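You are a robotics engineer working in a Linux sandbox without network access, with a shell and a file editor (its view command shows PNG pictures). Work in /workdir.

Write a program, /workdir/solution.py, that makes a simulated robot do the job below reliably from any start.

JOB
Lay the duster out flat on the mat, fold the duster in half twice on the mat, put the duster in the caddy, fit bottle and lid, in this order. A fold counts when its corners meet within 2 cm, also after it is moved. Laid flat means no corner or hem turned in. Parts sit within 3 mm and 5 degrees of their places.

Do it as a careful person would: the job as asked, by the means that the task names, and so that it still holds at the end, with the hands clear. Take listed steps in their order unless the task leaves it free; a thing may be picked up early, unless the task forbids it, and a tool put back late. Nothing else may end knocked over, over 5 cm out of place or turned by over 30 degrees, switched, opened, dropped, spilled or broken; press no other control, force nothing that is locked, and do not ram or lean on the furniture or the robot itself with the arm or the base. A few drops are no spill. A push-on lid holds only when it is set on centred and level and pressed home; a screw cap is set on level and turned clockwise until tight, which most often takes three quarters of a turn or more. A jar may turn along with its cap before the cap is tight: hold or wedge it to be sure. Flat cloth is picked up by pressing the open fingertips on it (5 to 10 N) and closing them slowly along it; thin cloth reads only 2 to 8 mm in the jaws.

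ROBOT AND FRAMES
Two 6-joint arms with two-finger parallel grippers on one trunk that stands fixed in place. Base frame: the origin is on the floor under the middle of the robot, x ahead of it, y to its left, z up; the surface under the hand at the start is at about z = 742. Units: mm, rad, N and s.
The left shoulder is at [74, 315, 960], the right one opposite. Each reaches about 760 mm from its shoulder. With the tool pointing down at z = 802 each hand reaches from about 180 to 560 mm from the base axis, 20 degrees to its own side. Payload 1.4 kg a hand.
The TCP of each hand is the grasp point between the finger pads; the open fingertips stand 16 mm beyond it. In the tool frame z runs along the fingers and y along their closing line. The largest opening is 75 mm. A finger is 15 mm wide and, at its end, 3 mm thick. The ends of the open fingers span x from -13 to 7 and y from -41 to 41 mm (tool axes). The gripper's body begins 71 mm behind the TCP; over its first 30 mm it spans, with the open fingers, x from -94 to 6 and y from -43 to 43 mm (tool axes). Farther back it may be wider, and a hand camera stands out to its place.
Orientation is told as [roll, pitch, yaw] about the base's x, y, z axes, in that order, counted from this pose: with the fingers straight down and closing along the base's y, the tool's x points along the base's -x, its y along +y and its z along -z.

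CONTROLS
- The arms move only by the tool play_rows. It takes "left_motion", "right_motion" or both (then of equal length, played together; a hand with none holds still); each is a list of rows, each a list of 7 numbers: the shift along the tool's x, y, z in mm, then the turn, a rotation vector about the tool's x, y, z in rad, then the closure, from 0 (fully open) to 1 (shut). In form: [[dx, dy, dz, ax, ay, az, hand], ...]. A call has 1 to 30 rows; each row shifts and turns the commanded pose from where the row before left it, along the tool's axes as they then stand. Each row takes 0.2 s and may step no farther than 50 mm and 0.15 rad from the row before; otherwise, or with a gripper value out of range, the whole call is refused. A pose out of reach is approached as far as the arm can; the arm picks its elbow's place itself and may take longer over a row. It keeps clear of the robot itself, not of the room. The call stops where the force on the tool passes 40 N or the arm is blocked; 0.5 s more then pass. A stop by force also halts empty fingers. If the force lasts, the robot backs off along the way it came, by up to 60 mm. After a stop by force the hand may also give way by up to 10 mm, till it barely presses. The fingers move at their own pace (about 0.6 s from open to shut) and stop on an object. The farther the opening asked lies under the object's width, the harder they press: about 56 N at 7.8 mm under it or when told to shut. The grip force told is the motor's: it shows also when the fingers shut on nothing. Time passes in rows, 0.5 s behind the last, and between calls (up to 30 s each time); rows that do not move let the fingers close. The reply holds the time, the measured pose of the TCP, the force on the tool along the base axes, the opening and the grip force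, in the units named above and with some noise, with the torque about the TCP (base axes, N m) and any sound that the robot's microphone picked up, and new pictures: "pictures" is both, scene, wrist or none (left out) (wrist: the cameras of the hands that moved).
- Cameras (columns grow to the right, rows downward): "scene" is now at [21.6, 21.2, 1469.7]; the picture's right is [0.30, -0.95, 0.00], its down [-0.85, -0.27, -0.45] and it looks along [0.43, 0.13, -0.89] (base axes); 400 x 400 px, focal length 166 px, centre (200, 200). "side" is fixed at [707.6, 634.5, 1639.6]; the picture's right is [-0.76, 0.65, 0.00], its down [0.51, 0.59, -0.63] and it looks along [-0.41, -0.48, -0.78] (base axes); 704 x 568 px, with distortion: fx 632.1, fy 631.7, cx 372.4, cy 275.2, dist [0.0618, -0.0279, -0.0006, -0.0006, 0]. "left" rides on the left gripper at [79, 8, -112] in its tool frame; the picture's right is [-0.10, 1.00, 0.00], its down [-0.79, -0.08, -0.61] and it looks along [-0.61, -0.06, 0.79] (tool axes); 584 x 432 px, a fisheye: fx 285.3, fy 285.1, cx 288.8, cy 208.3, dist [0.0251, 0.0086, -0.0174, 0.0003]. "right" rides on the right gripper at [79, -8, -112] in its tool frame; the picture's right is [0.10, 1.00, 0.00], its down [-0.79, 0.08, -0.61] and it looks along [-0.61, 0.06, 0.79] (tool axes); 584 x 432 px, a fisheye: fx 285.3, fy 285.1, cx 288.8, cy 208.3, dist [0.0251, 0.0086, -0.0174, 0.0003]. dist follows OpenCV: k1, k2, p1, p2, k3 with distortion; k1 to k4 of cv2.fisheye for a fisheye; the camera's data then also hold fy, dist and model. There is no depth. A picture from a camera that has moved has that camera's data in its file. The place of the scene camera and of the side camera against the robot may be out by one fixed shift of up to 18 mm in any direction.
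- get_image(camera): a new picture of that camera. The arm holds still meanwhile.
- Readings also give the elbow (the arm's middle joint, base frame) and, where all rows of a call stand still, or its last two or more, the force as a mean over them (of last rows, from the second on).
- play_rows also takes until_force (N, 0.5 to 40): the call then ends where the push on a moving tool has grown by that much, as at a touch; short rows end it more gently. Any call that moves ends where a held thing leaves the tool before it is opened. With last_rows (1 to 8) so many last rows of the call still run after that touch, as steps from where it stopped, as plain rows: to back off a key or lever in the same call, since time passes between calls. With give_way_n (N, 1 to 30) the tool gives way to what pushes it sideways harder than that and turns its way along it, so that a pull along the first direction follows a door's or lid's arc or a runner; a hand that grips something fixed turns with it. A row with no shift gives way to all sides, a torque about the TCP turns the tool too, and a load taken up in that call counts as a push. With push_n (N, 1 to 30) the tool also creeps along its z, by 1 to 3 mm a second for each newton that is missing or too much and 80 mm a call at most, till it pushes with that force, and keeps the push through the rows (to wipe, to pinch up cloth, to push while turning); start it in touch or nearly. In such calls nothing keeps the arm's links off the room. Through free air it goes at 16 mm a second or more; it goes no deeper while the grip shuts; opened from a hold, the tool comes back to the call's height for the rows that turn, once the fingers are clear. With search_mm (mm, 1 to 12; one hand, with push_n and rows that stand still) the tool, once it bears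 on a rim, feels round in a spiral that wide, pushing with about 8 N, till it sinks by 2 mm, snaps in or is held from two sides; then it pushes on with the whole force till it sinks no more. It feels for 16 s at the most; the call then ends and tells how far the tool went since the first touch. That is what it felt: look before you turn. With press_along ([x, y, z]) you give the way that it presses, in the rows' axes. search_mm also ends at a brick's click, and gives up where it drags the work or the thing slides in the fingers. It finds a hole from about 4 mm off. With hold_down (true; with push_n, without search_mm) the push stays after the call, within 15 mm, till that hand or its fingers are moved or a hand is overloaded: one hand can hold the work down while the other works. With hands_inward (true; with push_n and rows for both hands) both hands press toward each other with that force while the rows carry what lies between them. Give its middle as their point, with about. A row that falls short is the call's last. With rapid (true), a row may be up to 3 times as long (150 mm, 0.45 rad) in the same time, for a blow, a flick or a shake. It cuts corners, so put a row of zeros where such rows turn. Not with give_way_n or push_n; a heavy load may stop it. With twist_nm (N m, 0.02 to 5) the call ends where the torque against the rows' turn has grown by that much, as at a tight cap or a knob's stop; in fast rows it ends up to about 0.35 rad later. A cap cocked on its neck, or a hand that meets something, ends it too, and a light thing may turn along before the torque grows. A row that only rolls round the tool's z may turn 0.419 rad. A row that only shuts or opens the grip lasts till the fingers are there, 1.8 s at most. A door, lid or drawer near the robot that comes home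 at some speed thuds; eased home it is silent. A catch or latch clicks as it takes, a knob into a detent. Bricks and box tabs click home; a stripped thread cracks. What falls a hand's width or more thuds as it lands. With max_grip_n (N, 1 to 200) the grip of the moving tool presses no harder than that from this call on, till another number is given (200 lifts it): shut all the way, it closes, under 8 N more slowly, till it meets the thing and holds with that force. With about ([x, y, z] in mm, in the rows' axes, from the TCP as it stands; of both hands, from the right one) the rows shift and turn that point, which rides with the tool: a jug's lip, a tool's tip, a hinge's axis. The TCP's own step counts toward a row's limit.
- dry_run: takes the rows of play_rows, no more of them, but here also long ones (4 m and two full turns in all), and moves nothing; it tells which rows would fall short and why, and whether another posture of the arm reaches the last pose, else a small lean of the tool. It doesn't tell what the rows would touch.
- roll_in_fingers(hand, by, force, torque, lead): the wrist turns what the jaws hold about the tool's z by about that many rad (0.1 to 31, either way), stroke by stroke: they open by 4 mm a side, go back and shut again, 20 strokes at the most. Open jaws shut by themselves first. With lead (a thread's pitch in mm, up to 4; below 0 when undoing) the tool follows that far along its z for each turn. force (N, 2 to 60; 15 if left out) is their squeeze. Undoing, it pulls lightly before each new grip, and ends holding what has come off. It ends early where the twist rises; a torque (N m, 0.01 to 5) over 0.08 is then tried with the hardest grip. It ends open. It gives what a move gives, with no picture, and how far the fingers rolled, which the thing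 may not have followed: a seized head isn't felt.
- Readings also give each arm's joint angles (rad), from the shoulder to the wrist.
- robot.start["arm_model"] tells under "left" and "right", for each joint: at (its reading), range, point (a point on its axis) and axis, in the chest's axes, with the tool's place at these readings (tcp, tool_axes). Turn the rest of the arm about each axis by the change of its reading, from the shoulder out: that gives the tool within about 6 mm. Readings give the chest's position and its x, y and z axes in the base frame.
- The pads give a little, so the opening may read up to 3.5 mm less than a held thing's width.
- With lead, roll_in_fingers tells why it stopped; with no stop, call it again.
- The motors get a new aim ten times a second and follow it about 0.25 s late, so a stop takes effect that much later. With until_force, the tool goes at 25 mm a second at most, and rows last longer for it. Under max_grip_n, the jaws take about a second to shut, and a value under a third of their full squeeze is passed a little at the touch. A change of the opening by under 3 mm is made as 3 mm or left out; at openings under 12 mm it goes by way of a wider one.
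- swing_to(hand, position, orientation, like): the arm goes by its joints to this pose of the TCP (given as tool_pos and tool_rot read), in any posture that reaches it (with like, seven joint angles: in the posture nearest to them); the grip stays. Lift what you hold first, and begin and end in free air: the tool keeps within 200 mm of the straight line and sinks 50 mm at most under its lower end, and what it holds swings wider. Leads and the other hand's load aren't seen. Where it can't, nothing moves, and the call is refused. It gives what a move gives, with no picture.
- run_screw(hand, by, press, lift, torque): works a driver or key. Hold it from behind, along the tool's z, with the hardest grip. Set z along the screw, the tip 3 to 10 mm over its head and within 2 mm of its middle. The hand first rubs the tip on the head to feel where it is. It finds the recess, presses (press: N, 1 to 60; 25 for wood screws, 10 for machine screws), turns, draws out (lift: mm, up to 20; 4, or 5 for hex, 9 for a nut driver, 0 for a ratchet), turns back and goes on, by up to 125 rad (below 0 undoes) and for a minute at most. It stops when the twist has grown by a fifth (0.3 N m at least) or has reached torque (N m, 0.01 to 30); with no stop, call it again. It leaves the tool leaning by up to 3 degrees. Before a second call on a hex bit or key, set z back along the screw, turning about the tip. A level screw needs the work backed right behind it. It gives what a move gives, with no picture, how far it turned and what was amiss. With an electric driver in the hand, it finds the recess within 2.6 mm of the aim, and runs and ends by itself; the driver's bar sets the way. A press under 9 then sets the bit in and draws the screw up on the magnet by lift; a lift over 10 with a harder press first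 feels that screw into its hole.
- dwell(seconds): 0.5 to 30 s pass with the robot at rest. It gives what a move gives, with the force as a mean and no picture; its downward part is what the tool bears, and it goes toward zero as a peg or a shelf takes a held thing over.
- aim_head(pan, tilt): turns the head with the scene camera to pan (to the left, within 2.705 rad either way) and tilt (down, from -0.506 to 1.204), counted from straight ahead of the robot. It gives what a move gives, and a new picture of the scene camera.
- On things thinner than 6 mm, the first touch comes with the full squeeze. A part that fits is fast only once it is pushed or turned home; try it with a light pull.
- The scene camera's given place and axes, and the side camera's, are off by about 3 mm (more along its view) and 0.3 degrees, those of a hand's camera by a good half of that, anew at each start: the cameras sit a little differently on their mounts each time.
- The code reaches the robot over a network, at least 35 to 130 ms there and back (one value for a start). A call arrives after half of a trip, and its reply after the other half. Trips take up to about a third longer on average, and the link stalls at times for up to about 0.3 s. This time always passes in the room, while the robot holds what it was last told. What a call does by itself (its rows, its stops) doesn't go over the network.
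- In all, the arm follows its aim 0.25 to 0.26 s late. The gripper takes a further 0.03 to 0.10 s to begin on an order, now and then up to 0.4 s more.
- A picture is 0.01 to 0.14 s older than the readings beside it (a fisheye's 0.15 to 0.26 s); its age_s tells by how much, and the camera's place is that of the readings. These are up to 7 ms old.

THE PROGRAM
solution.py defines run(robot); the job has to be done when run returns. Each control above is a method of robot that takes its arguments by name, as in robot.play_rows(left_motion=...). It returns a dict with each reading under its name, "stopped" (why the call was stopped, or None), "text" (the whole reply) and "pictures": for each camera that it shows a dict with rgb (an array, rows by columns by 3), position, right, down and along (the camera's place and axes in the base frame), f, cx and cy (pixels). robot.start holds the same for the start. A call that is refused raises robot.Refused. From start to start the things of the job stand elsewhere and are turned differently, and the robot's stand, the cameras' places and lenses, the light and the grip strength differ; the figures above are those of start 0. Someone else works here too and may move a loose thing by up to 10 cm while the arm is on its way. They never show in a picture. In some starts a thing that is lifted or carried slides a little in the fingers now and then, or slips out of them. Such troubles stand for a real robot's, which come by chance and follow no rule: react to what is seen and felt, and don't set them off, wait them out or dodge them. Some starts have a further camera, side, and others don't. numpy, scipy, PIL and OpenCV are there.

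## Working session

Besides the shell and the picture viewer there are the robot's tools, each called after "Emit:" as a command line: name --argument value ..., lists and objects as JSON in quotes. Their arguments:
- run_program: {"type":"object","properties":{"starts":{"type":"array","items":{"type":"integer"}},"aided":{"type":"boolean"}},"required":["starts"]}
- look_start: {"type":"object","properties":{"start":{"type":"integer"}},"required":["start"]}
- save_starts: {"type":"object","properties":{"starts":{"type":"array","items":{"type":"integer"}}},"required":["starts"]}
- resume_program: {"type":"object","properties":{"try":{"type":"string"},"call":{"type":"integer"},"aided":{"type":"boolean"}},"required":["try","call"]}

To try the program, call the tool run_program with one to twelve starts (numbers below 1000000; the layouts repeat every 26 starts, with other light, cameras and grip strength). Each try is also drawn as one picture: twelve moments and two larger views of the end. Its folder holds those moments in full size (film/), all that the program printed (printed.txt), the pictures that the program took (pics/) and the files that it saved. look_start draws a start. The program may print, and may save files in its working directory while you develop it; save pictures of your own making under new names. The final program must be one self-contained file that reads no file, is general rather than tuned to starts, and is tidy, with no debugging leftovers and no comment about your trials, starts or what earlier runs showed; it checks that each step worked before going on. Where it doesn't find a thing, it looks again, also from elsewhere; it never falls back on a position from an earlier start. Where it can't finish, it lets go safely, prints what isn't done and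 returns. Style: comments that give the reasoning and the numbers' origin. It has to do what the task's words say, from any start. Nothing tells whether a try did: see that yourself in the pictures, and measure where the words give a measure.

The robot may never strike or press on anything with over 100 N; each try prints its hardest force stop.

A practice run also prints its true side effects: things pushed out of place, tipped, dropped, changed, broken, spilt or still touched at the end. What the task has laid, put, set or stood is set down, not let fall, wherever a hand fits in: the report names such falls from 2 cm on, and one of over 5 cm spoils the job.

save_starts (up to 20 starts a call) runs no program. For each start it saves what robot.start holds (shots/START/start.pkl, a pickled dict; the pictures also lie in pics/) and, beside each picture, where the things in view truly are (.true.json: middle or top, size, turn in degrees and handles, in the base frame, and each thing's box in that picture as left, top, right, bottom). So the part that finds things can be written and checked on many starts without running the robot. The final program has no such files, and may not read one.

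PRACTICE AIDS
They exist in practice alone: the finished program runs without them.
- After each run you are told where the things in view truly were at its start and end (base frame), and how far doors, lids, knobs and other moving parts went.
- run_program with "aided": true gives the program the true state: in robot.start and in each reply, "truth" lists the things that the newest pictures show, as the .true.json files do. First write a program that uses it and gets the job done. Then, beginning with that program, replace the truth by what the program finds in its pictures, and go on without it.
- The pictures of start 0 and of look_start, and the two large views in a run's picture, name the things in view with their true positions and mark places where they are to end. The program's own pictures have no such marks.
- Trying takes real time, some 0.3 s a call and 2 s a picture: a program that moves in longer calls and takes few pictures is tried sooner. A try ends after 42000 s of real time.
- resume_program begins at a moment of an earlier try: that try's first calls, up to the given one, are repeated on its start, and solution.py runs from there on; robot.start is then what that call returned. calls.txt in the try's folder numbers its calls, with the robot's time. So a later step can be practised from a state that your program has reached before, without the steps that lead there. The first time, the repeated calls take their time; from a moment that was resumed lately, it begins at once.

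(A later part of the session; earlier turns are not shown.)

```bash
cd /workdir; cat src/p08_opening.py src/dev.py
```

```text
# ----------------------------------------------------------------------------
# Opening the duster out
# ----------------------------------------------------------------------------

def work_square(rig):
    """Where the duster is laid out: well on the mat, and as near both arms as that allows."""
    return Square(rig.floor.nearest((410, 0), DUSTER / 2 + 22), rig.floor.yaw, DUSTER / 2)


def shake(rig, hands):
    """Flaps the hanging duster to and fro; folds that only friction keeps fall open."""
    beats = [(-35, 70), (35, 0), (-35, 70), (35, 0), (-35, 70), (0, 0)]
    rig.follow([poses_of(rig.shifted(hands, at(ahead * rig.floor.axes[0], up))) for ahead, up in np.repeat(beats, 2, axis=0)],
               still=4, rapid=True)


def draw_out(rig, hand):
    """Lifts the duster by one hand and trails it across the mat, ending low and still holding it."""
    floor, stance = rig.floor, rig.arms[hand].stance
    near, wide = max(floor.local(np.array([310.0, 0.0]))[0], -150), SIDE[hand] * (floor.half[1] - 30)
    start, end, middle = floor.place((near + 150, -wide)), floor.place((near, wide)), work_square(rig).centre
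    park(rig, [OTHER[hand]])

    def over(place, height, yaw, most=1.8, pitch=0.0):
        return {hand: Stance(at(place, MAT_Z + height), wrist_yaw(hand, place, yaw, most), pitch)}

    # It is lifted over the middle of the mat, where a slip does no harm. Its diagonal is 417 mm.
    rig.line((over((stance.tips[:2] + middle) / 2, max(200, stance.tips[2] - MAT_Z), stance.yaw), 35), (over(middle, 425, stance.yaw, 0.8), 40))
    if hand in holding(rig):
        shake(rig, [hand])
        back = heading(start - end)
        rig.line((over(start, 425, back, 0.3), 40), still=1)
        # At the end the hand leans away from the duster, to make room for the other.
        rig.line((over(start + 100 * unit(end - start), 385, back, 0.5), 30), (over(end, 70, back, 1.0, 0.6), 30))


class Spreading(TwoHands):
    """The way in which both hands, from these stances, lift the duster, stretch it and lay it down.

    `overhang` tells how far the held hem is beyond each hand's jaws."""

    TOP = DUSTER + 20

    def __init__(self, rig, stances, body, grips=None):
        super().__init__(stances)
        self.rig, self.floor = rig, rig.floor
        self.twist = wrap(self.floor.yaw + np.pi / 2 - self.line)
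        # The held hem is drawn away from the robot or toward it, whichever keeps the same
        # face up: turning the duster over would twist the corners in the jaws.
        self.way = 1 if cross2(along(self.line), body - self.middle) > -25 else -1
        self.overhang = dict.fromkeys(SIDE, 20.0)
        if grips:
            out = -self.way * left_of(unit((grips["left"].spot.tip - grips["right"].spot.tip)[:2]))
            self.overhang = {hand: np.clip(grip.overhang(out), 10, 62) for hand, grip in grips.items()}
        beyond = np.mean([*self.overhang.values()])
        # Along the mat: the duster ends 22 mm inside its edge, or where the hands can still stand upright.
        # A run of 400 mm drags the free hem 100 mm, as far as the arms' reach and the leaflet allow.
        origin = self.floor.local(np.zeros(2))[0]
        edge = self.floor.half[0] - 22
        self.end = self.way * np.clip(self.way * (origin + 395) + 130, DUSTER - edge - beyond, edge - beyond)
        self.start = np.clip(self.end - 400 * self.way, origin + 200, min(MAT_HALF + 15, origin + 720))
        self.hang = np.clip(self.start, origin + 300, origin + 480)
        self.length = DUSTER - beyond

    def over(self, middle, height, twist, width):
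        """Hands that are near each other lean apart."""
        inward = -0.6 * ramp(width, 280, 170) * along(self.line + twist)
        return {hand: stance.swung(SIDE[hand] * inward) for hand, stance in super().over(middle, height, twist, width).items()}

    def hold_at(self, ahead, height, width):
        """The hold so far along the mat; a wide one moves toward the mat's middle."""
        play = max(self.floor.half[1] - 30 - max(width, DUSTER) / 2, 0)
        middle = self.floor.place((ahead, np.clip(self.floor.local(np.zeros(2))[1], -play, play)))
        return self.over(middle, height, self.twist, width)

    def lift(self):
        width = max(self.width - 12, min(self.width, 220), 160)
        top = self.hold_at(self.hang, self.TOP, width)
        centre = (top["left"].tips + top["right"].tips)[:2] / 2
        return [(self.over(self.middle + (centre - self.middle) * share, height, share * self.twist, width), 35)
                for share, height in ((0.1, 120), (0.4, 220), (0.8, 290))] + [(top, 35)]

    def landing(self, width):
        """The stances at the end, and how far the hands must turn against the duster to have them."""
        ends, cost = self.hold_at(self.end, 3, width), 0.0
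        for hand, stance in ends.items():
            stance = stance.moved(at(self.way * (DUSTER - self.length - self.overhang[hand]) * self.floor.axes[0], 0))
            found = stances_at(self.rig, hand, stance.tips, [stance.yaw], [stance.pitch] if width < 220 else PITCHES)
            ends[hand] = found[0][1] if found else stance
            cost += abs(wrap(ends[hand].yaw - bearing(hand, stance.tips)) - self.yaw(hand, stance.tips, self.twist)) + (not found)
        if self.rig.stance_gap(ends) < 0:
            return self.hold_at(self.end, 5, width), cost + 1
        return ends, cost

    def is_clear(self):
        return all(self.rig.stance_gap(stances) > -8 for stances in straight(self.stances, self.lift()))

    def stretch(self):
        """Parts the hands until the soft arms stay behind their command, and tells the width.

        While it is less than a hem's, they pull harder: a fold may be all that holds."""
        arms = self.rig.arms
        width = norm(arms["left"].stance.tips - arms["right"].stance.tips)
        while width < DUSTER * np.sqrt(2) and len(holding(self.rig)) == 2:
            width += 22
            self.rig.line((self.hold_at(self.hang, self.TOP, width), 12), still=1)
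            reached = norm(arms["left"].tips() - arms["right"].tips())
            if width - reached > (13 if reached > 245 else 32):
                return max(reached - (4 if reached > 245 else 10), 150)
        return width

    def run(self):
        """Ends on the mat, still holding, and tells how wide the hold is."""
        rig, way = self.rig, self.way
        rig.line(*self.lift())
        width = self.stretch()
        if len(holding(rig)) < 2:
            return 0
        ends, cost = self.landing(width)
        back, out = at(-way * self.floor.axes[0], 0), at(self.floor.axes[1], 0)
        flap = max(DUSTER - self.length - 21, 20)    # what hangs over in front, beyond the top of the pinched loop
        say('lay way', way, 'start', float(self.start), 'end', float(self.end), 'twist', self.twist, 'width', width, 'overhang', np.array([*self.overhang.values()]), 'cost', float(cost)) #DEV

        def near_end(behind, height, inward=0.0):
            return {hand: s.moved(behind * back + height * UP - inward * SIDE[hand] * out) for hand, s in ends.items()}

        # The free hem meets the mat while the hands move on, so it trails instead of curling under.
        # For the same reason the hands back up as the held hem comes down.
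        rig.line((self.hold_at(self.start, self.length + 20, width), 30),
                 (self.hold_at(self.start + 120 * way, self.length - 45, width), 26),
                 (near_end(0, flap + 22), 30), (near_end(0, flap - 6), 10), (near_end(0.8 * flap, 2, 2), 6))
        return width


def best_pair(rig, duster, least, pinched):
    """Grips for both hands on what is most likely one hem, or None if no pair is worth `least`.

    Once the duster lies fairly open, only a hem of full length has both its corners free. The
    corners that were `pinched` last are better left to hang and trail, which smooths them."""
    pairs, fairly_open = [], ramp(duster.spread, 0.55, 0.7)
    for i, a in enumerate(duster.corners[:5]):
        for b in duster.corners[i + 1:9]:
            length = norm(a.tip - b.tip)
            worth = a.quality * (0.35 + 0.65 * ramp(b.quality, 0, 0.8))
            worth *= 0.3 + 0.7 * ramp(duster.bulge(a.tip, b.tip), 30, 12)
            worth *= 0.15 + 0.85 * ramp(length, 170 + 65 * fairly_open, 265 + 18 * fairly_open) * ramp(length, 330, 307)
            worth *= (1 - 0.15 * fairly_open) ** sum(norm(c.tip[:2] - place[:2]) < 75 for c in (a, b) for place in pinched)
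            if worth > least and 200 < length < 370:
                pairs += [(worth, a, b), (worth, b, a)]
    best = least, None
    for worth, left, right in sorted(pairs, key=lambda p: -p[0]):
        if worth <= best[0] or left.tip[1] < right.tip[1] - 110:
            continue
        choices = [{"left": a, "right": b} for a in spot_grips(rig, "left", left, toward=(right.tip - left.tip)[:2])[:7]
                   for b in spot_grips(rig, "right", right, toward=(left.tip - right.tip)[:2])[:7]]
        for grips in sorted(choices, key=lambda grips: grips["left"].cost + grips["right"].cost)[:18]:
            spreading = Spreading(rig, {hand: grip.shut() for hand, grip in grips.items()}, duster.centre, grips)
            value = worth * np.exp(-0.1 * (grips["left"].cost + grips["right"].cost) - 0.06 * abs(spreading.twist))
            if value > best[0]:
                value *= np.exp(-0.25 * spreading.landing(260)[1])
            if value > best[0] and grips_gap(rig, grips) > 0 and spreading.is_clear():
                best = value, grips
    say('pair', best[0], least) #DEV
    return best[1]


def best_first_grip(rig, duster, hem):
    """One hand's grip on the likeliest corner, or on its longer hem; the hand on the mat's side trails it out more easily."""
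    best = 0.0, None
    for corner in duster.corners[:6]:
        longer = int(np.argmax(corner.runs))
        spot = corner.hem_spot(longer, min(corner.runs[longer] - 25, 110)) if hem and corner.runs[longer] > 75 else corner
        for hand in SIDE:
            for grip in spot_grips(rig, hand, spot)[:1]:
                value = corner.quality * np.exp(-0.25 * grip.cost + SIDE[hand] * (rig.mat.centre[1] - 40) / 500)
                best = max(best, (value, {hand: grip}), key=lambda b: b[0])
    return best[1]


def best_second_grip(rig, hand, duster):
    """The free hand's grip on the trailed-out duster: the held corner's neighbour, if that shows.

    The opposite corner would give two stacked triangles, so a point on one of its hems is taken instead.
    If the duster is still a lump, its far end will do, as the stretch opens it."""
    held, best = rig.arms[OTHER[hand]].stance, (0.0, None)
    end = duster.border[np.argmax(np.linalg.norm(duster.border - held.tips[:2], axis=1))]
    spots = [(0.03, Spot(end, unit(end - held.tips[:2]), duster.eye))]
    for corner in duster.corners[:8]:
        length = norm(corner.tip - held.tips)
        if length > 335:
            spots.append((0.15 * corner.quality, corner))
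            spots += [(corner.quality * (0.3 + 0.6 * ramp(run, 75, 155)), corner.hem_spot(hem, min(run - 25, 130)))
                      for hem, run in enumerate(corner.runs) if run >= 75]
        elif length > 130:
            neighbour = ramp(length, 215, 245) * ramp(length, 305, 280)
            spots.append((corner.quality * (0.2 + 0.4 * ramp(length, 130, 205) + 1.6 * neighbour), corner))
    for worth, spot in sorted(spots, key=lambda s: -s[0]):
        for grip in spot_grips(rig, hand, spot)[:8] if worth > best[0] else []:
            spreading = Spreading(rig, {hand: grip.shut(), OTHER[hand]: held}, duster.centre)
            if grips_gap(rig, {hand: grip}) > 0 and spreading.is_clear():
                best = max(best, (worth * np.exp(-0.15 * grip.cost), {hand: grip}), key=lambda b: b[0])
                break
    say('second', best[0], [(round(float(w), 2), int(norm(s.tip - held.tips))) for w, s in spots]) #DEV
    return best[1]


def fetch(rig):
    """Finds the duster in the caddy or anywhere on the table, and trails it back onto the mat."""
    def finder(view, place):
        try:
            duster = Duster([view], place.centre, 230)
        except Failed:
            return None
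        return duster if rig.mat.local(duster.centre)[0] < MAT_HALF else None   # the leaflet shows a duster too

    duster = search(rig, "duster", finder, [Square(rig.caddy.centre, 0, 150)] + table_places(rig, -1))
    others = [box for name, (box, _) in rig.room.items() if name not in ("caddy", "lid")]
    contour = duster.border.astype(np.float32)

    def worth(place):
        """Well inside its outline, and clear of the caddy's walls and the other things."""
        clear = min(abs(rig.caddy.outside(place)), *(box.distance(place) for box in others))
        return min(cv2.pointPolygonTest(contour, place, True), 30) + min(clear, 55) - 0.02 * norm(place - duster.centre)

    place = np.array(max(product(*np.linspace(contour.min(0), contour.max(0), 21).T), key=worth), float)
    hand = "left" if place[1] > 0 else "right"
    park(rig, [OTHER[hand]])
    grip = Grip(None, Stance(at(place, MAT_Z + 3), bearing(hand, place)), 44, np.zeros(2), 0)
    if pinch(rig, {hand: grip}):
        rig.line(({hand: rig.arms[hand].stance.raised_to(MAT_Z + 380)}, 30))
        draw_out(rig, hand)
        set_down(rig)


def spread_once(rig, duster, stuck, pinched):
    """One round of opening the duster out. Every round tends to free more of its hem and corners."""
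    best = duster.corners[0].quality if duster.corners else 0
    least = max(best * (0.2 - 0.17 * ramp(duster.spread, 0.4, 0.8)), 0.02)
    grips = None if stuck else best_pair(rig, duster, least, pinched)
    if grips is None:
        grips = best_first_grip(rig, duster, hem=stuck % 2 == 0 and stuck > 0)
        if grips is None:
            raise Failed("no corner of the duster is in reach")
        park(rig, [hand for hand in SIDE if hand not in grips])
    if len(take_hold(rig, grips)) == 1:
        draw_out(rig, holding(rig)[0])
    for last in (False, False, True):
        if len(holding(rig)) == 1:
            free, grips = OTHER[holding(rig)[0]], None
            duster = survey(rig, [free], Square(work_square(rig).place((-20, 30 * SIDE[free])), 0, 150), 380)
            second = duster and best_second_grip(rig, free, duster)
            if second:
                take_hold(rig, second)
        if len(holding(rig)) < 2:
            break
        width = Spreading(rig, {hand: arm.stance for hand, arm in rig.arms.items()}, duster.centre, grips).run()
        if len(holding(rig)) < 2:
            break
        if last or width < DUSTER + 20:
            let_go(rig, SIDE)
            break
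        # Held wider than a hem, it lies as two stacked triangles, and their tip is next to both held corners.
        free = min(SIDE, key=lambda hand: getattr(rig.arms[hand].grip.spot, "quality", 0) - (rig.arms[hand].width > 2.9))
        say('diagonal', width, 'free', free) #DEV
        let_go(rig, [free])
        rig.line(({OTHER[free]: rig.arms[OTHER[free]].stance.moved(15 * UP).swung(-0.3 * SIDE[OTHER[free]] * rig.floor.axes[1])}, 10))
    # With one hand left on it, it is trailed out and set down rather than dropped.
    for hand in holding(rig):
        if rig.arms[hand].stance.tips[2] > MAT_Z + 100:
            draw_out(rig, hand)
    set_down(rig)


class Hem:
    """One of the four sides of a duster that lies roughly square, from its outline's farthest points."""

    def __init__(self, duster, tips, index):
        a, b, c, d = np.roll(tips, -index, axis=0)
        self.ends, self.way, self.lack = (a, b), unit(b - a), DUSTER - norm(b - a)
        self.out, self.bulge = -left_of(self.way), duster.bulge(a, b)
        self.slack = DUSTER - (norm(c - b) + norm(a - d)) / 2   # what the duster lacks behind this hem


def hems_of(duster, mat):
    tips = duster.tips(duster.rectangle(mat.axes[0]))
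    return [Hem(duster, tips, index) for index in range(4)]


def iron(rig, hem, outward):
    """Shut fingertips press on both corners of a hem, drag it outward and then pull it taut.

    That draws out ridges and pleats, and makes none of its own, as a pinch would."""
    ends = [(end + 15 * side * hem.way - 13 * hem.out, -side * hem.way) for end, side in zip(hem.ends, (1, -1))]
    outward = np.clip(rig.floor.room(hem.ends, hem.out) - 16, 0, outward)
    # It is also drawn sideways if an end is off the mat, or would be once it is taut.
    rooms = [rig.floor.room(hem.ends, apart) - 12 - np.clip(hem.lack, 0, 70) / 2 for _, apart in ends]
    aside = (np.clip(-rooms[0], 0, max(rooms[1], 0)) - np.clip(-rooms[1], 0, max(rooms[0], 0))) * hem.way
    best = np.inf, None, None
    for order in (dict(zip(SIDE, ends)), dict(zip(SIDE, ends[::-1]))):
        legs = [{hand: outward * hem.out + aside + 5 * apart for hand, (_, apart) in order.items()},
                {hand: 6 * hem.out + (14 + np.clip(hem.lack, 0, 70) / 2) * apart for hand, (_, apart) in order.items()}]
        found = [stances_at(rig, hand, at(place, MAT_Z + 2), bearing(hand, place) + np.array([0, 1.3, -1.3]))[:4]
                 for hand, (place, _) in order.items()]
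        for (cost_left, left), (cost_right, right) in product(*found):
            starts = rig.kept_apart({"left": left, "right": right})
            cost = cost_left + cost_right + 2 * norm(starts["left"].pointing() - left.pointing())
            steps = [{hand: s.moved(at(sum(leg[hand] for leg in legs[:done]) + np.zeros(2), height)) for hand, s in starts.items()}
                     for done, height in ((0, 60), (0, 0), (1, 0), (2, 0))]
            if cost < best[0] and rig.stance_gap(*steps) > -3:
                best = cost, starts, legs
    cost, starts, legs = best
    say('IRON', *hem.ends, 'lack', hem.lack, 'bulge', hem.bulge, 'slack', float(hem.slack), 'outward', float(outward), 'aside', aside, 'cost', float(cost)) #DEV
    if starts is None:
        return False
    for arm in rig.arms.values():
        arm.closure = 1.0
    rig.swing({hand: s.moved(60 * UP) for hand, s in starts.items()})
    rig.line(({hand: s.moved(12 * UP) for hand, s in starts.items()}, 20), still=1)
    rig.settle(SIDE, tries=1)
    rig.line((starts, 10))
    rig.press(SIDE, 4)
    rig.slide(legs, 4)
    rise(rig, SIDE)
    return True


class Opener:
    """Chooses the next step toward a flat duster, and remembers what has been tried."""

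    def __init__(self, rig):
        self.rig = rig
        self.before, self.stuck = 0.0, 0
        self.pinched, self.ironed = [], []     # where the hands last held it; the ways it has been ironed since

    def hems_to_iron(self, duster):
        """The hem that was held comes first, as the slack lies there; then the worst of the others."""
        hems = hems_of(duster, self.rig.mat)
        if duster.spread < 0.7 or max(max(hem.lack, 1.5 * hem.bulge) for hem in hems) > 95 or len(self.ironed) >= 4:
            return
        for hem in hems:
            hem.done = sum(hem.out @ way > 0.7 for way in self.ironed)
            hem.held = bool(self.pinched) and hem.out @ unit(np.mean(self.pinched, axis=0)[:2] - duster.centre) > 0.7
            hem.off = 8 - self.rig.floor.room(duster.border, -hem.out)
        for hem in hems:
            if hem.held and not hem.done and max(hem.slack, hem.lack, hem.bulge) > 7:
                yield hem, max(hem.slack + 12, hem.off + 10, 15)
        for hem in sorted(hems, key=lambda hem: -hem.lack - hem.bulge):
            if not hem.done and (hem.lack > 9 or hem.bulge > 7 or hem.off > 4 or self.rig.mat.outside(np.array(hem.ends)).max() > -3):
                yield hem, max(hem.bulge + 8, hem.off + 10)

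    def is_done(self, duster):
        """A corner or hem that is turned in shortens a side or bends it by 20 mm or more; less than that are ripples.

        Those are ironed out too, as long as that promises to help."""
        hems, mat = hems_of(duster, self.rig.mat), self.rig.mat
        say('flat?', 'lack', np.array([h.lack for h in hems]), 'bulge', np.array([h.bulge for h in hems]), 'out', float(mat.outside(duster.border).max()), 'yaw', heading(hems[0].way)) #DEV
        ripples = 11 if len(self.ironed) < 2 and any(self.hems_to_iron(duster)) else 17
        return (not duster.unseen and duster.spread > 0.965 and mat.outside(duster.border).max() < 0
                and all(max(hem.lack, 1.3 * hem.bulge) < ripples for hem in hems))

    def step(self, duster):
        for hem, outward in self.hems_to_iron(duster):
            self.ironed.append(hem.out)
            if iron(self.rig, hem, outward):
                return
        # A round that opened nothing would only repeat itself: two layers were pinched as one.
        failed = duster.spread < min(self.before + 0.03, 0.62) or (abs(duster.spread - self.before) < 0.004 and duster.spread < 0.9)
        self.stuck, self.before, self.ironed = self.stuck + failed, 0.0 if failed else duster.spread, []
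        spread_once(self.rig, duster, self.stuck * failed, self.pinched)
        self.pinched = [arm.tips() for arm in self.rig.arms.values()]


# ---- development only ----
import pickle, os, time
DEV = dict(views=[], truth=None, t=0, calls=0, log=[], rig=None)
def say(*a):
    s = ' '.join(np.array2string(np.asarray(x), precision=1, suppress_small=True) if isinstance(x, np.ndarray) else ('%.2f' % x if isinstance(x, float) else str(x)) for x in a)
    with open('dev.txt', 'a') as f: f.write('[%d %.0fs] %s\n' % (DEV['calls'], DEV['t'], s))
class TimeUp(BaseException): pass
class Spy:
    def __init__(s, robot): s.r = robot; s.start = robot.start; s.Refused = robot.Refused; DEV['truth'] = robot.start.get('truth')
    def __getattr__(s, n):
        f = getattr(s.r, n)
        def g(**k):
            if DEV['t'] > DEV.get('limit', 1e9): raise TimeUp()
            r = f(**k); DEV['calls'] += 1; DEV['t'] = r.get('t', DEV['t'])
            if r.get('truth'):
                old = {t['name'] + ('T' if 'top' in t else ''): t for t in DEV['truth'] or []}
                old.update({t['name'] + ('T' if 'top' in t else ''): t for t in r['truth']}); DEV['truth'] = list(old.values())
            if r.get('stopped'): say('STOPPED', r['stopped'], '|', r.get('text','')[:0])
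            if 'sound' in r.get('text', '') or 'heard' in r.get('text', ''): say('SOUND', [l for l in r['text'].split('\n') if 'sound' in l or 'heard' in l])
            return r
        return g
def truth(name, top=False):
    for t in DEV['truth'] or []:
        if t['name'] == name and ('top' in t) == top: return t
def keep(view, label=''):
    d = {k: (np.packbits(v) if k == 'covered' else v) for k, v in view.__dict__.items() if k not in ('smooth', 'share', 'rgb')}
    os.makedirs('views', exist_ok=True); n = len(DEV['views']); DEV['views'].append(0)
    cv2.imwrite('views/%03d.png' % n, view.rgb[:, :, ::-1])
    pickle.dump((d, label, DEV['truth'], DEV['calls'], DEV['rig'] and DEV['rig'].mat and DEV['rig'].mat.__dict__), open('views/%03d.pkl' % n, 'wb'))
    du = truth('duster')
    say('view', n, label, getattr(view, 'hand', ''), getattr(view, 'support', ''), *([view.surprise * [1, 1, 1, 57, 57, 57]] if hasattr(view, 'surprise') else []), *([np.array(du['own_corners']).astype(int).tolist(), du['lies_open']] if du else []))
    return view
_look = Rig.look
def _look2(self, hand, *a, **k):
    DEV['rig'] = self
    import sys
    v=_look(self, hand, *a, **k); v.hand=hand; v.width=self.arms[hand].width
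    return keep(v, sys._getframe(1).f_code.co_name.replace('<listcomp>','look_at'))
Rig.look = _look2
def side_view(rig, label='side'):
    if 'side' in rig.robot.start['pictures'] or DEV.get('side'): return keep(View(rig.robot.get_image(camera='side')['pictures']['side']), label)
def _flat(o):
    if isinstance(o, Spy): return None
    if type(o).__name__ in globals() and hasattr(o, '__dict__'): return ('__obj__', type(o).__name__, _flat(o.__dict__))
    if isinstance(o, dict): return {k: _flat(v) for k, v in o.items()}
    if isinstance(o, (list, tuple)): return type(o)(_flat(v) for v in o)
    return o
def _unflat(o):
    if isinstance(o, tuple) and len(o) == 3 and isinstance(o[0], str) and o[0] == '__obj__':
        x = object.__new__(globals()[o[1]]); x.__dict__.update(_unflat(o[2])); return x
    if isinstance(o, dict): return {k: _unflat(v) for k, v in o.items()}
    if isinstance(o, (list, tuple)): return type(o)(_unflat(v) for v in o)
    return o
def save_state(obj, name):
    pickle.dump((_flat(obj), DEV['truth']), open('state_%s.pkl' % name, 'wb')); say('STATE', name)
def load_state(path, robot):
    obj, DEV['truth'] = pickle.load(open(path, 'rb')); obj = _unflat(obj); getattr(obj, 'rig', obj).robot = robot; getattr(obj, 'rig', obj).chance = np.random.default_rng(0); return obj
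try: DEV['var']=int(os.getcwd().split('start')[-1].split('_')[0])
except Exception: DEV['var']=0
def offset(rig):
    return at(rig.mat.centre-np.array(truth('mat',True)['top'][:2]),0)
def own(rig):
    return np.array(truth('duster')['own_corners'])+offset(rig)
def dev_pinch(rig,grips,shifts):
    for h,g in grips.items():
        c=g.spot or Spot(g.stance.tips,None); d=np.linalg.norm(own(rig)[:,:2]-c.tip[:2]-shifts[h][:2],axis=1) if truth('duster') else np.zeros(1)
        say('PINCH',h,type(c).__name__,c.tip,'q',float(getattr(c,'quality',0)),'angle',float(getattr(c,'angle',0)),'own',int(d.argmin()),float(d.min()),'bite',g.bite,'draw',g.draw,'cost',float(g.cost),'yaw',int(np.degrees(wrap(g.stance.yaw))),'pitch',g.stance.pitch,'shift',shifts[h],'err',rig.arms[h].tips()-g.stance.tips-shifts[h],'F',rig.arms[h].force)
def dev_look(rig,hands,label):
    if not DEV.get('looks',1): return
    for h in hands:
        v=View(rig.robot.get_image(camera=h)['pictures'][h]); a=rig.arms[h]; a.calibration.correct(v,a.read,a.q,a.lag(),None); v.hand=h; v.width=a.width
        keep(v,label); say('  tips',h,a.tips(),'w',a.width)
    if label in ('hang','draped','carried','inside','tent','shaken','unshaken') and not side_view(rig,label+'_side'):
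        keep(View(rig.robot.get_image(camera='scene')['pictures']['scene']),label+'_scene')
def gaps(rig):
    c=own(rig); return np.array([np.linalg.norm(c[i]-c[j]) for i,j in ((0,1),(1,2),(2,3),(3,0),(0,2),(1,3))])
def dev_fold(rig,duster,box,stray):
    if 'plan' in DEV and box.half.max()<110 and rig.mat.outside(box.centre)<0: dev_at(DEV['plan'],'after',[])
    say('FOLD size',2*box.half,'at',box.centre,'yaw',box.yaw,'stray',float(stray.min()),float(stray.max()),'spread',duster.spread,*(['gaps',gaps(rig),'top',truth('duster')['top_z'],'open',truth('duster')['lies_open']] if truth('duster') else []))
def dev_part(rig,hand,part):
    rig.look(hand,learn=False); dev_parts(rig)
def dev_parts(rig):
    if truth('caddy'):
        c=Square(truth('caddy',True)['top'],np.radians(truth('caddy',True)['yaw']+90),0)
        say('  TRUE', *[x for n in ('polish bottle','caddy lid') for x in (n,c.local(truth(n)['centre']),truth(n)['foot_top_z'],truth(n)['yaw'],truth(n)['tilt'])],'caddy',truth('caddy')['centre'],truth('caddy')['yaw'])
def dev_round(rig,duster):
    n=DEV['round']=DEV.get('round',-1)+1
    du=truth('duster')
    say('ROUND',n,'spread',duster.spread,*(['true',du['lies_open'],'top',du['top_z'],'gaps',gaps(rig)] if du else []),'unseen',duster.unseen,[round(float(c.quality),2) for c in duster.corners[:4]])

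def dev_at(p,label,hands,*more):
    rig=p.rig; dev_look(rig,hands,'near')
    if label in ('lifted','top','laid') and DEV.get('looks',1): side_view(rig,label+'_side')
    if not truth('duster'): return
    loc=lambda c: np.c_[(c[...,:2]-p.origin)@p.way,(c[...,:2]-p.origin)@p.across,c[...,2]-MAT_Z].round().astype(int).tolist()
    if label=='before': DEV['ids']=np.argsort(own(rig)[:,:2]@p.way); DEV['plan']=p
    ids=DEV['ids']; a,b=rig.arms[p.first],rig.arms[p.second]
    say('AT',label,'moving',ids[:2].tolist(),loc(own(rig)[ids[:2]]),'static',loc(own(rig)[ids[2:]]),'A',loc(a.tips()[None]),'B',loc(b.tips()[None]),'w',a.width,b.width,'F',(a.force.round().tolist(),b.force.round().tolist()) if label in('top','laid') else '',*[loc(m[None]) if isinstance(m,np.ndarray) and m.shape==(3,) else m for m in more])
def dev_packet(rig,box,label,hands):
    dev_look(rig,hands,'near')
    if DEV.get('looks',1) and label!='carried': side_view(rig,label+'_side') or hands or dev_look(rig,['right'],'near')
    if truth('duster'):
        c=own(rig); tips=rig.arms['right'].tips()
        if label=='before': DEV['order']=np.argsort(c[:,2]); DEV['hand']=np.sign(cross2(box.axes[0],c.mean(0)[:2]-box.centre))
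        u=box.axes[0] if label in ('before','held','after') else along(heading(tips-c.mean(0))+DEV['hand']*0.55)
        d=c[DEV['order']]-c[DEV['order'][0]]
        say('PK',label,'(short,inward,z)',np.c_[d[:,:2]@u,-DEV['hand']*d[:,:2]@left_of(u),d[:,2]].round().astype(int).tolist()[1:],'at',c.mean(0),'max',gaps(rig).max(),'head',heading(u),'tips',tips,'w',rig.arms['right'].width)

DEV['V']={}
def dev_pk(rig, label, hands, u):
    dev_look(rig, hands, 'near')
    if DEV.get('looks',1): side_view(rig, label + '_side')
    if not truth('duster'): return
    c = own(rig)
    if label == 'before': DEV['order'] = np.argsort(c[:, 2])
    d = c[DEV['order']] - c[DEV['order'][0]]
    say('PK', label, '(along,left,z)', np.c_[d[:, :2] @ u, d[:, :2] @ left_of(u), d[:, 2]].round().astype(int).tolist()[1:], 'at', at(rig.caddy.local(c.mean(0)), c[:, 2].mean()), 'max', gaps(rig).max(), 'open', truth('duster')['lies_open'], 'top', truth('duster')['top_z'], 'tips', rig.arms['right'].tips(), 'w', rig.arms['right'].width)
```

```bash
cd /workdir; which gcc cc g++ clang tcc 2>/dev/null; python3 -c "import numba" 2>&1 | tail -1; for s in 62 63 65 66 67 68 70 72 73; do echo "== $s"; grep -E "AT (before|lifted|shut|top|laid|after)|doubling" runs/047_start$s/dev.txt | cut -c1-230; done
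```

```text
ModuleNotFoundError: No module named 'numba'
== 62
[240 536s] doubling right cost 2.12 lean (0.9, 0, 0.55) origin [602.6 100.7] way [-99.1  13.4]
[241 541s] AT before moving [0, 1] [[0, 7, 4], [8, 0, 1]] static [[293, 12, 3], [305, 2, 1]] A [[25, 129, 8]] B [[41, -34, 64]] w 2.30 55.70 F 
[246 547s] AT lifted moving [0, 1] [[2, 9, 12], [7, 5, 3]] static [[293, 12, 3], [305, 2, 1]] A [[75, 70, 97]] B [[38, -34, 64]] w 2.30 55.70 F  [[5, 5, 15]]
[256 562s] AT shut moving [0, 1] [[10, -1, 15], [23, 5, 1]] static [[291, 11, 4], [304, 2, 1]] A [[76, 69, 98]] B [[26, 26, 14]] w 2.30 2.30 F 
[259 568s] AT top moving [0, 1] [[156, 0, 131], [158, -1, 108]] static [[290, 10, 3], [303, 1, 1]] A [[159, 126, 122]] B [[159, 25, 112]] w 2.30 2.00 F ([7.0, 3.0, -1.0], [8.0, -5.0, 0.0]) 1 [[301, 2, 2]]
[264 576s] AT laid moving [0, 1] [[291, 1, 35], [281, -1, 15]] static [[290, 10, 3], [303, 1, 1]] A [[287, 126, 18]] B [[281, 24, 18]] w 2.30 2.00 F ([3.0, 2.0, -5.0], [-2.0, 4.0, 3.0])
[270 592s] AT after moving [0, 1] [[317, 6, 3], [286, -3, 11]] static [[290, 10, 3], [303, 1, 1]] A [[208, 86, 203]] B [[127, 24, 195]] w 0.00 0.00 F 
== 63
[259 554s] doubling right cost 2.71 lean (0.9, 0, 0.7) origin [649.2  26.5] way [-95.5  29.5]
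[260 560s] AT before moving [0, 3] [[2, 3, 6], [11, 6, 19]] static [[297, 2, 4], [298, 1, 11]] A [[24, 129, 10]] B [[37, -40, 66]] w 2.00 56.60 F 
[266 566s] AT lifted moving [0, 3] [[8, 1, 18], [19, -1, 20]] static [[297, 2, 4], [298, 1, 11]] A [[76, 74, 98]] B [[32, -41, 67]] w 2.00 56.60 F  [[6, 6, 15]]
[277 580s] AT shut moving [0, 3] [[9, -1, 13], [27, -8, 18]] static [[283, -4, 4], [281, -8, 10]] A [[76, 72, 99]] B [[23, 27, 17]] w 2.00 2.30 F 
[280 586s] AT top moving [0, 3] [[157, -3, 123], [165, 3, 136]] static [[281, -6, 4], [278, -8, 10]] A [[160, 130, 118]] B [[156, 25, 111]] w 2.00 2.30 F ([7.0, 1.0, -1.0], [10.0, -6.0, 0.0]) 1 [[282, -6, 2]]
[285 594s] AT laid moving [0, 3] [[274, -8, 29], [289, -1, 33]] static [[282, -5, 5], [281, -8, 6]] A [[269, 125, 18]] B [[267, 19, 17]] w 2.00 2.30 F ([3.0, 3.0, -4.0], [3.0, -3.0, -3.0])
[291 608s] AT after moving [0, 3] [[284, -9, 17], [294, -3, 1]] static [[281, -6, 4], [281, -8, 6]] A [[152, 65, 215]] B [[169, -3, 189]] w 0.00 0.00 F 
== 65
[292 646s] doubling right cost 2.86 lean (0.75, 0.3, 0.7) origin [609.4  31.6] way [-95.8  28.5]
[293 651s] AT before moving [2, 1] [[-2, 3, 2], [4, 2, 4]] static [[295, 4, 1], [298, 3, 3]] A [[17, 133, 9]] B [[42, -36, 68]] w 2.30 56.20 F 
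[299 659s] AT lifted moving [2, 1] [[1, 4, 16], [8, 4, 18]] static [[295, 4, 1], [297, 2, 3]] A [[75, 74, 101]] B [[37, -37, 69]] w 2.30 56.20 F  [[2, 2, 18]]
[309 678s] AT shut moving [2, 1] [[20, 1, 13], [21, -7, 10]] static [[288, -1, 1], [287, -3, 3]] A [[74, 72, 101]] B [[23, 23, 15]] w 2.30 3.40 F 
[312 683s] AT top moving [2, 1] [[161, 6, 118], [163, 0, 125]] static [[285, -1, 1], [284, -4, 3]] A [[159, 127, 121]] B [[159, 27, 109]] w 2.30 3.00 F ([6.0, 3.0, -1.0], [8.0, -5.0, 0.0]) 1 [[284, -1, 2]]
[317 692s] AT laid moving [2, 1] [[276, 2, 25], [281, -3, 27]] static [[285, -1, 1], [285, -3, 3]] A [[267, 124, 23]] B [[264, 21, 18]] w 2.30 3.00 F ([-2.0, -1.0, 3.0], [1.0, -1.0, 4.0])
== 66
[119 262s] doubling right cost 2.79 lean (0.75, 0.15, 0.7) origin [612.4 -22.9] way [-95.6  29.2]
[120 268s] AT before moving [1, 2] [[0, 4, 8], [9, 3, 1]] static [[292, 1, 2], [302, 6, 1]] A [[22, 131, 11]] B [[38, -35, 70]] w 2.00 56.50 F 
[126 275s] AT lifted moving [1, 2] [[3, -1, 19], [9, 1, 9]] static [[291, 2, 2], [301, 7, 1]] A [[77, 74, 97]] B [[32, -35, 70]] w 2.00 56.50 F  [[2, 2, 18]]
[136 290s] AT shut moving [1, 2] [[14, -12, 21], [4, 3, 13]] static [[279, -7, 1], [296, 5, 1]] A [[75, 72, 100]] B [[22, 23, 17]] w 2.00 2.50 F 
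[139 295s] AT top moving [1, 2] [[160, 0, 135], [149, 3, 116]] static [[279, -7, 1], [296, 5, 1]] A [[158, 127, 119]] B [[157, 27, 112]] w 2.00 2.30 F ([6.0, 1.0, -1.0], [10.0, -7.0, 1.0]) 2 [[294, 6, 2]]
[144 304s] AT laid moving [1, 2] [[293, 9, 35], [270, 13, 32]] static [[279, -7, 1], [296, 5, 1]] A [[279, 134, 19]] B [[274, 32, 19]] w 2.00 2.30 F ([2.0, 1.0, -4.0], [-2.0, 0.0, -2.0])
[149 318s] AT after moving [1, 2] [[319, 17, 1], [297, 9, 14]] static [[279, -7, 1], [296, 5, 1]] A [[226, 85, 194]] B [[205, 19, 218]] w 0.00 0.00 F 
== 67
[404 883s] doubling right cost 2.29 lean (0.75, 0.15, 0.55) origin [609.2  36.7] way [-98.2  18.6]
[405 888s] AT before moving [2, 1] [[0, 10, 8], [4, 20, 3]] static [[290, 1, 2], [295, 3, 1]] A [[22, 118, 12]] B [[43, -29, 64]] w 2.40 55.90 F 
[411 895s] AT lifted moving [2, 1] [[9, 30, 10], [15, 59, 5]] static [[289, 2, 2], [295, 3, 1]] A [[74, 71, 103]] B [[35, -29, 67]] w 2.40 55.90 F  [[19, 19, 20]]
[422 910s] AT shut moving [2, 1] [[21, 24, 6], [13, 86, 3]] static [[268, -3, 2], [275, -3, 1]] A [[73, 68, 106]] B [[40, 42, 23]] w 2.40 10.10 F 
[425 915s] AT top moving [2, 1] [[146, 10, 105], [71, 100, 27]] static [[267, -3, 2], [275, -3, 1]] A [[155, 124, 122]] B [[156, 35, 109]] w 2.40 10.10 F ([7.0, 3.0, -0.0], [9.0, -6.0, 0.0]) 1 [[274, -1, 2]]
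[430 923s] AT laid moving [2, 1] [[243, 10, 24], [147, 66, 16]] static [[269, -4, 2], [276, -3, 1]] A [[257, 119, 26]] B [[255, 37, 19]] w 2.40 10.10 F ([1.0, 2.0, 2.0], [-4.0, -5.0, -6.0])
[436 937s] AT after moving [2, 1] [[303, 11, 2], [147, 66, 15]] static [[269, -4, 2], [276, -3, 1]] A [[103, 70, 156]] B [[160, 47, 198]] w 0.00 0.00 F 
== 68
== 70
[124 262s] doubling right cost 2.54 lean (0.75, 0.15, 0.7) origin [610.8 -14.9] way [-95.6  29.3]
[125 268s] AT before moving [2, 1] [[-3, 5, 4], [7, 10, 15]] static [[279, 18, 4], [299, 3, 2]] A [[16, 134, 13]] B [[37, -33, 70]] w 2.20 56.30 F 
[130 274s] AT lifted moving [2, 1] [[-2, 8, 10], [11, 9, 21]] static [[279, 18, 4], [299, 3, 2]] A [[75, 76, 97]] B [[33, -34, 70]] w 2.10 56.30 F  [[3, 3, 14]]
[140 289s] AT shut moving [2, 1] [[2, 15, 11], [14, 2, 9]] static [[279, 17, 4], [297, 2, 2]] A [[75, 74, 98]] B [[22, 20, 14]] w 2.10 2.40 F 
[143 294s] AT top moving [2, 1] [[150, 6, 103], [167, 11, 113]] static [[273, 16, 4], [290, -1, 2]] A [[156, 133, 118]] B [[157, 30, 109]] w 2.20 2.40 F ([7.0, 1.0, -1.0], [10.0, -8.0, 1.0]) 1 [[289, 1, 2]]
[147 302s] AT laid moving [2, 1] [[266, 4, 19], [284, 11, 13]] static [[273, 16, 3], [290, -1, 5]] A [[276, 131, 18]] B [[273, 29, 18]] w 2.20 2.40 F ([-1.0, -3.0, 4.0], [0.0, 1.0, 5.0])
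[153 317s] AT after moving [2, 1] [[279, 6, 18], [294, 11, 5]] static [[274, 16, 3], [295, 0, 1]] A [[154, 81, 199]] B [[142, -4, 208]] w 0.00 0.00 F 
== 72
[170 371s] doubling right cost 2.16 lean (0.9, 0, 0.55) origin [605.3 107.7] way [-98.8  15.6]
[171 376s] AT before moving [2, 3] [[3, 7, 1], [8, 4, 3]] static [[289, 2, 13], [298, 7, 3]] A [[22, 135, 8]] B [[39, -34, 69]] w 2.30 55.50 F 
[177 382s] AT lifted moving [2, 3] [[3, 12, 7], [7, 8, 4]] static [[289, 2, 13], [298, 7, 3]] A [[74, 71, 99]] B [[38, -35, 69]] w 2.30 55.50 F  [[7, 7, 10]]
[188 404s] AT shut moving [2, 3] [[20, -4, 10], [16, 5, 8]] static [[287, 2, 14], [298, 7, 3]] A [[74, 71, 100]] B [[26, 27, 16]] w 2.30 2.80 F 
[191 409s] AT top moving [2, 3] [[154, -1, 137], [160, -1, 121]] static [[286, 2, 13], [298, 7, 2]] A [[158, 128, 119]] B [[158, 28, 116]] w 2.30 2.80 F ([7.0, 3.0, -1.0], [8.0, -5.0, 0.0]) 1 [[296, 9, 2]]
[196 417s] AT laid moving [2, 3] [[302, 14, 35], [287, 8, 21]] static [[287, 0, 8], [298, 7, 1]] A [[282, 135, 20]] B [[283, 34, 19]] w 2.30 2.80 F ([-2.0, -0.0, 3.0], [-1.0, 4.0, 3.0])
[202 432s] AT after moving [2, 3] [[318, 15, 11], [299, 9, 6]] static [[289, 1, 8], [298, 7, 1]] A [[145, 135, 194]] B [[162, 26, 201]] w 0.00 0.00 F 
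== 73
[421 901s] doubling right cost 2.26 lean (0.75, 0.15, 0.55) origin [611.5  79. ] way [-98.3  18.5]
[422 906s] AT before moving [0, 3] [[-1, 1, 1], [1, 4, 3]] static [[293, 4, 1], [296, 0, 3]] A [[20, 125, 15]] B [[39, -34, 68]] w 2.00 55.60 F 
[428 913s] AT lifted moving [0, 3] [[-1, 4, 11], [3, 9, 16]] static [[293, 4, 1], [295, 1, 2]] A [[75, 73, 98]] B [[35, -34, 69]] w 2.00 55.60 F  [[2, 2, 16]]
[438 926s] AT shut moving [0, 3] [[3, 6, 14], [14, -7, 19]] static [[287, 2, 1], [287, -3, 1]] A [[77, 70, 101]] B [[24, 25, 14]] w 2.00 2.50 F 
[441 931s] AT top moving [0, 3] [[143, 5, 113], [157, 2, 123]] static [[286, 2, 1], [285, -4, 1]] A [[158, 126, 122]] B [[156, 30, 108]] w 2.20 2.50 F ([7.0, 3.0, -0.0], [8.0, -5.0, -0.0]) 1 [[286, -2, 2]]
[446 938s] AT laid moving [0, 3] [[259, 1, 30], [282, 1, 26]] static [[286, 2, 1], [285, -1, 5]] A [[271, 125, 21]] B [[265, 24, 18]] w 2.20 2.50 F ([1.0, 3.0, -4.0], [-1.0, 0.0, -3.0])
```

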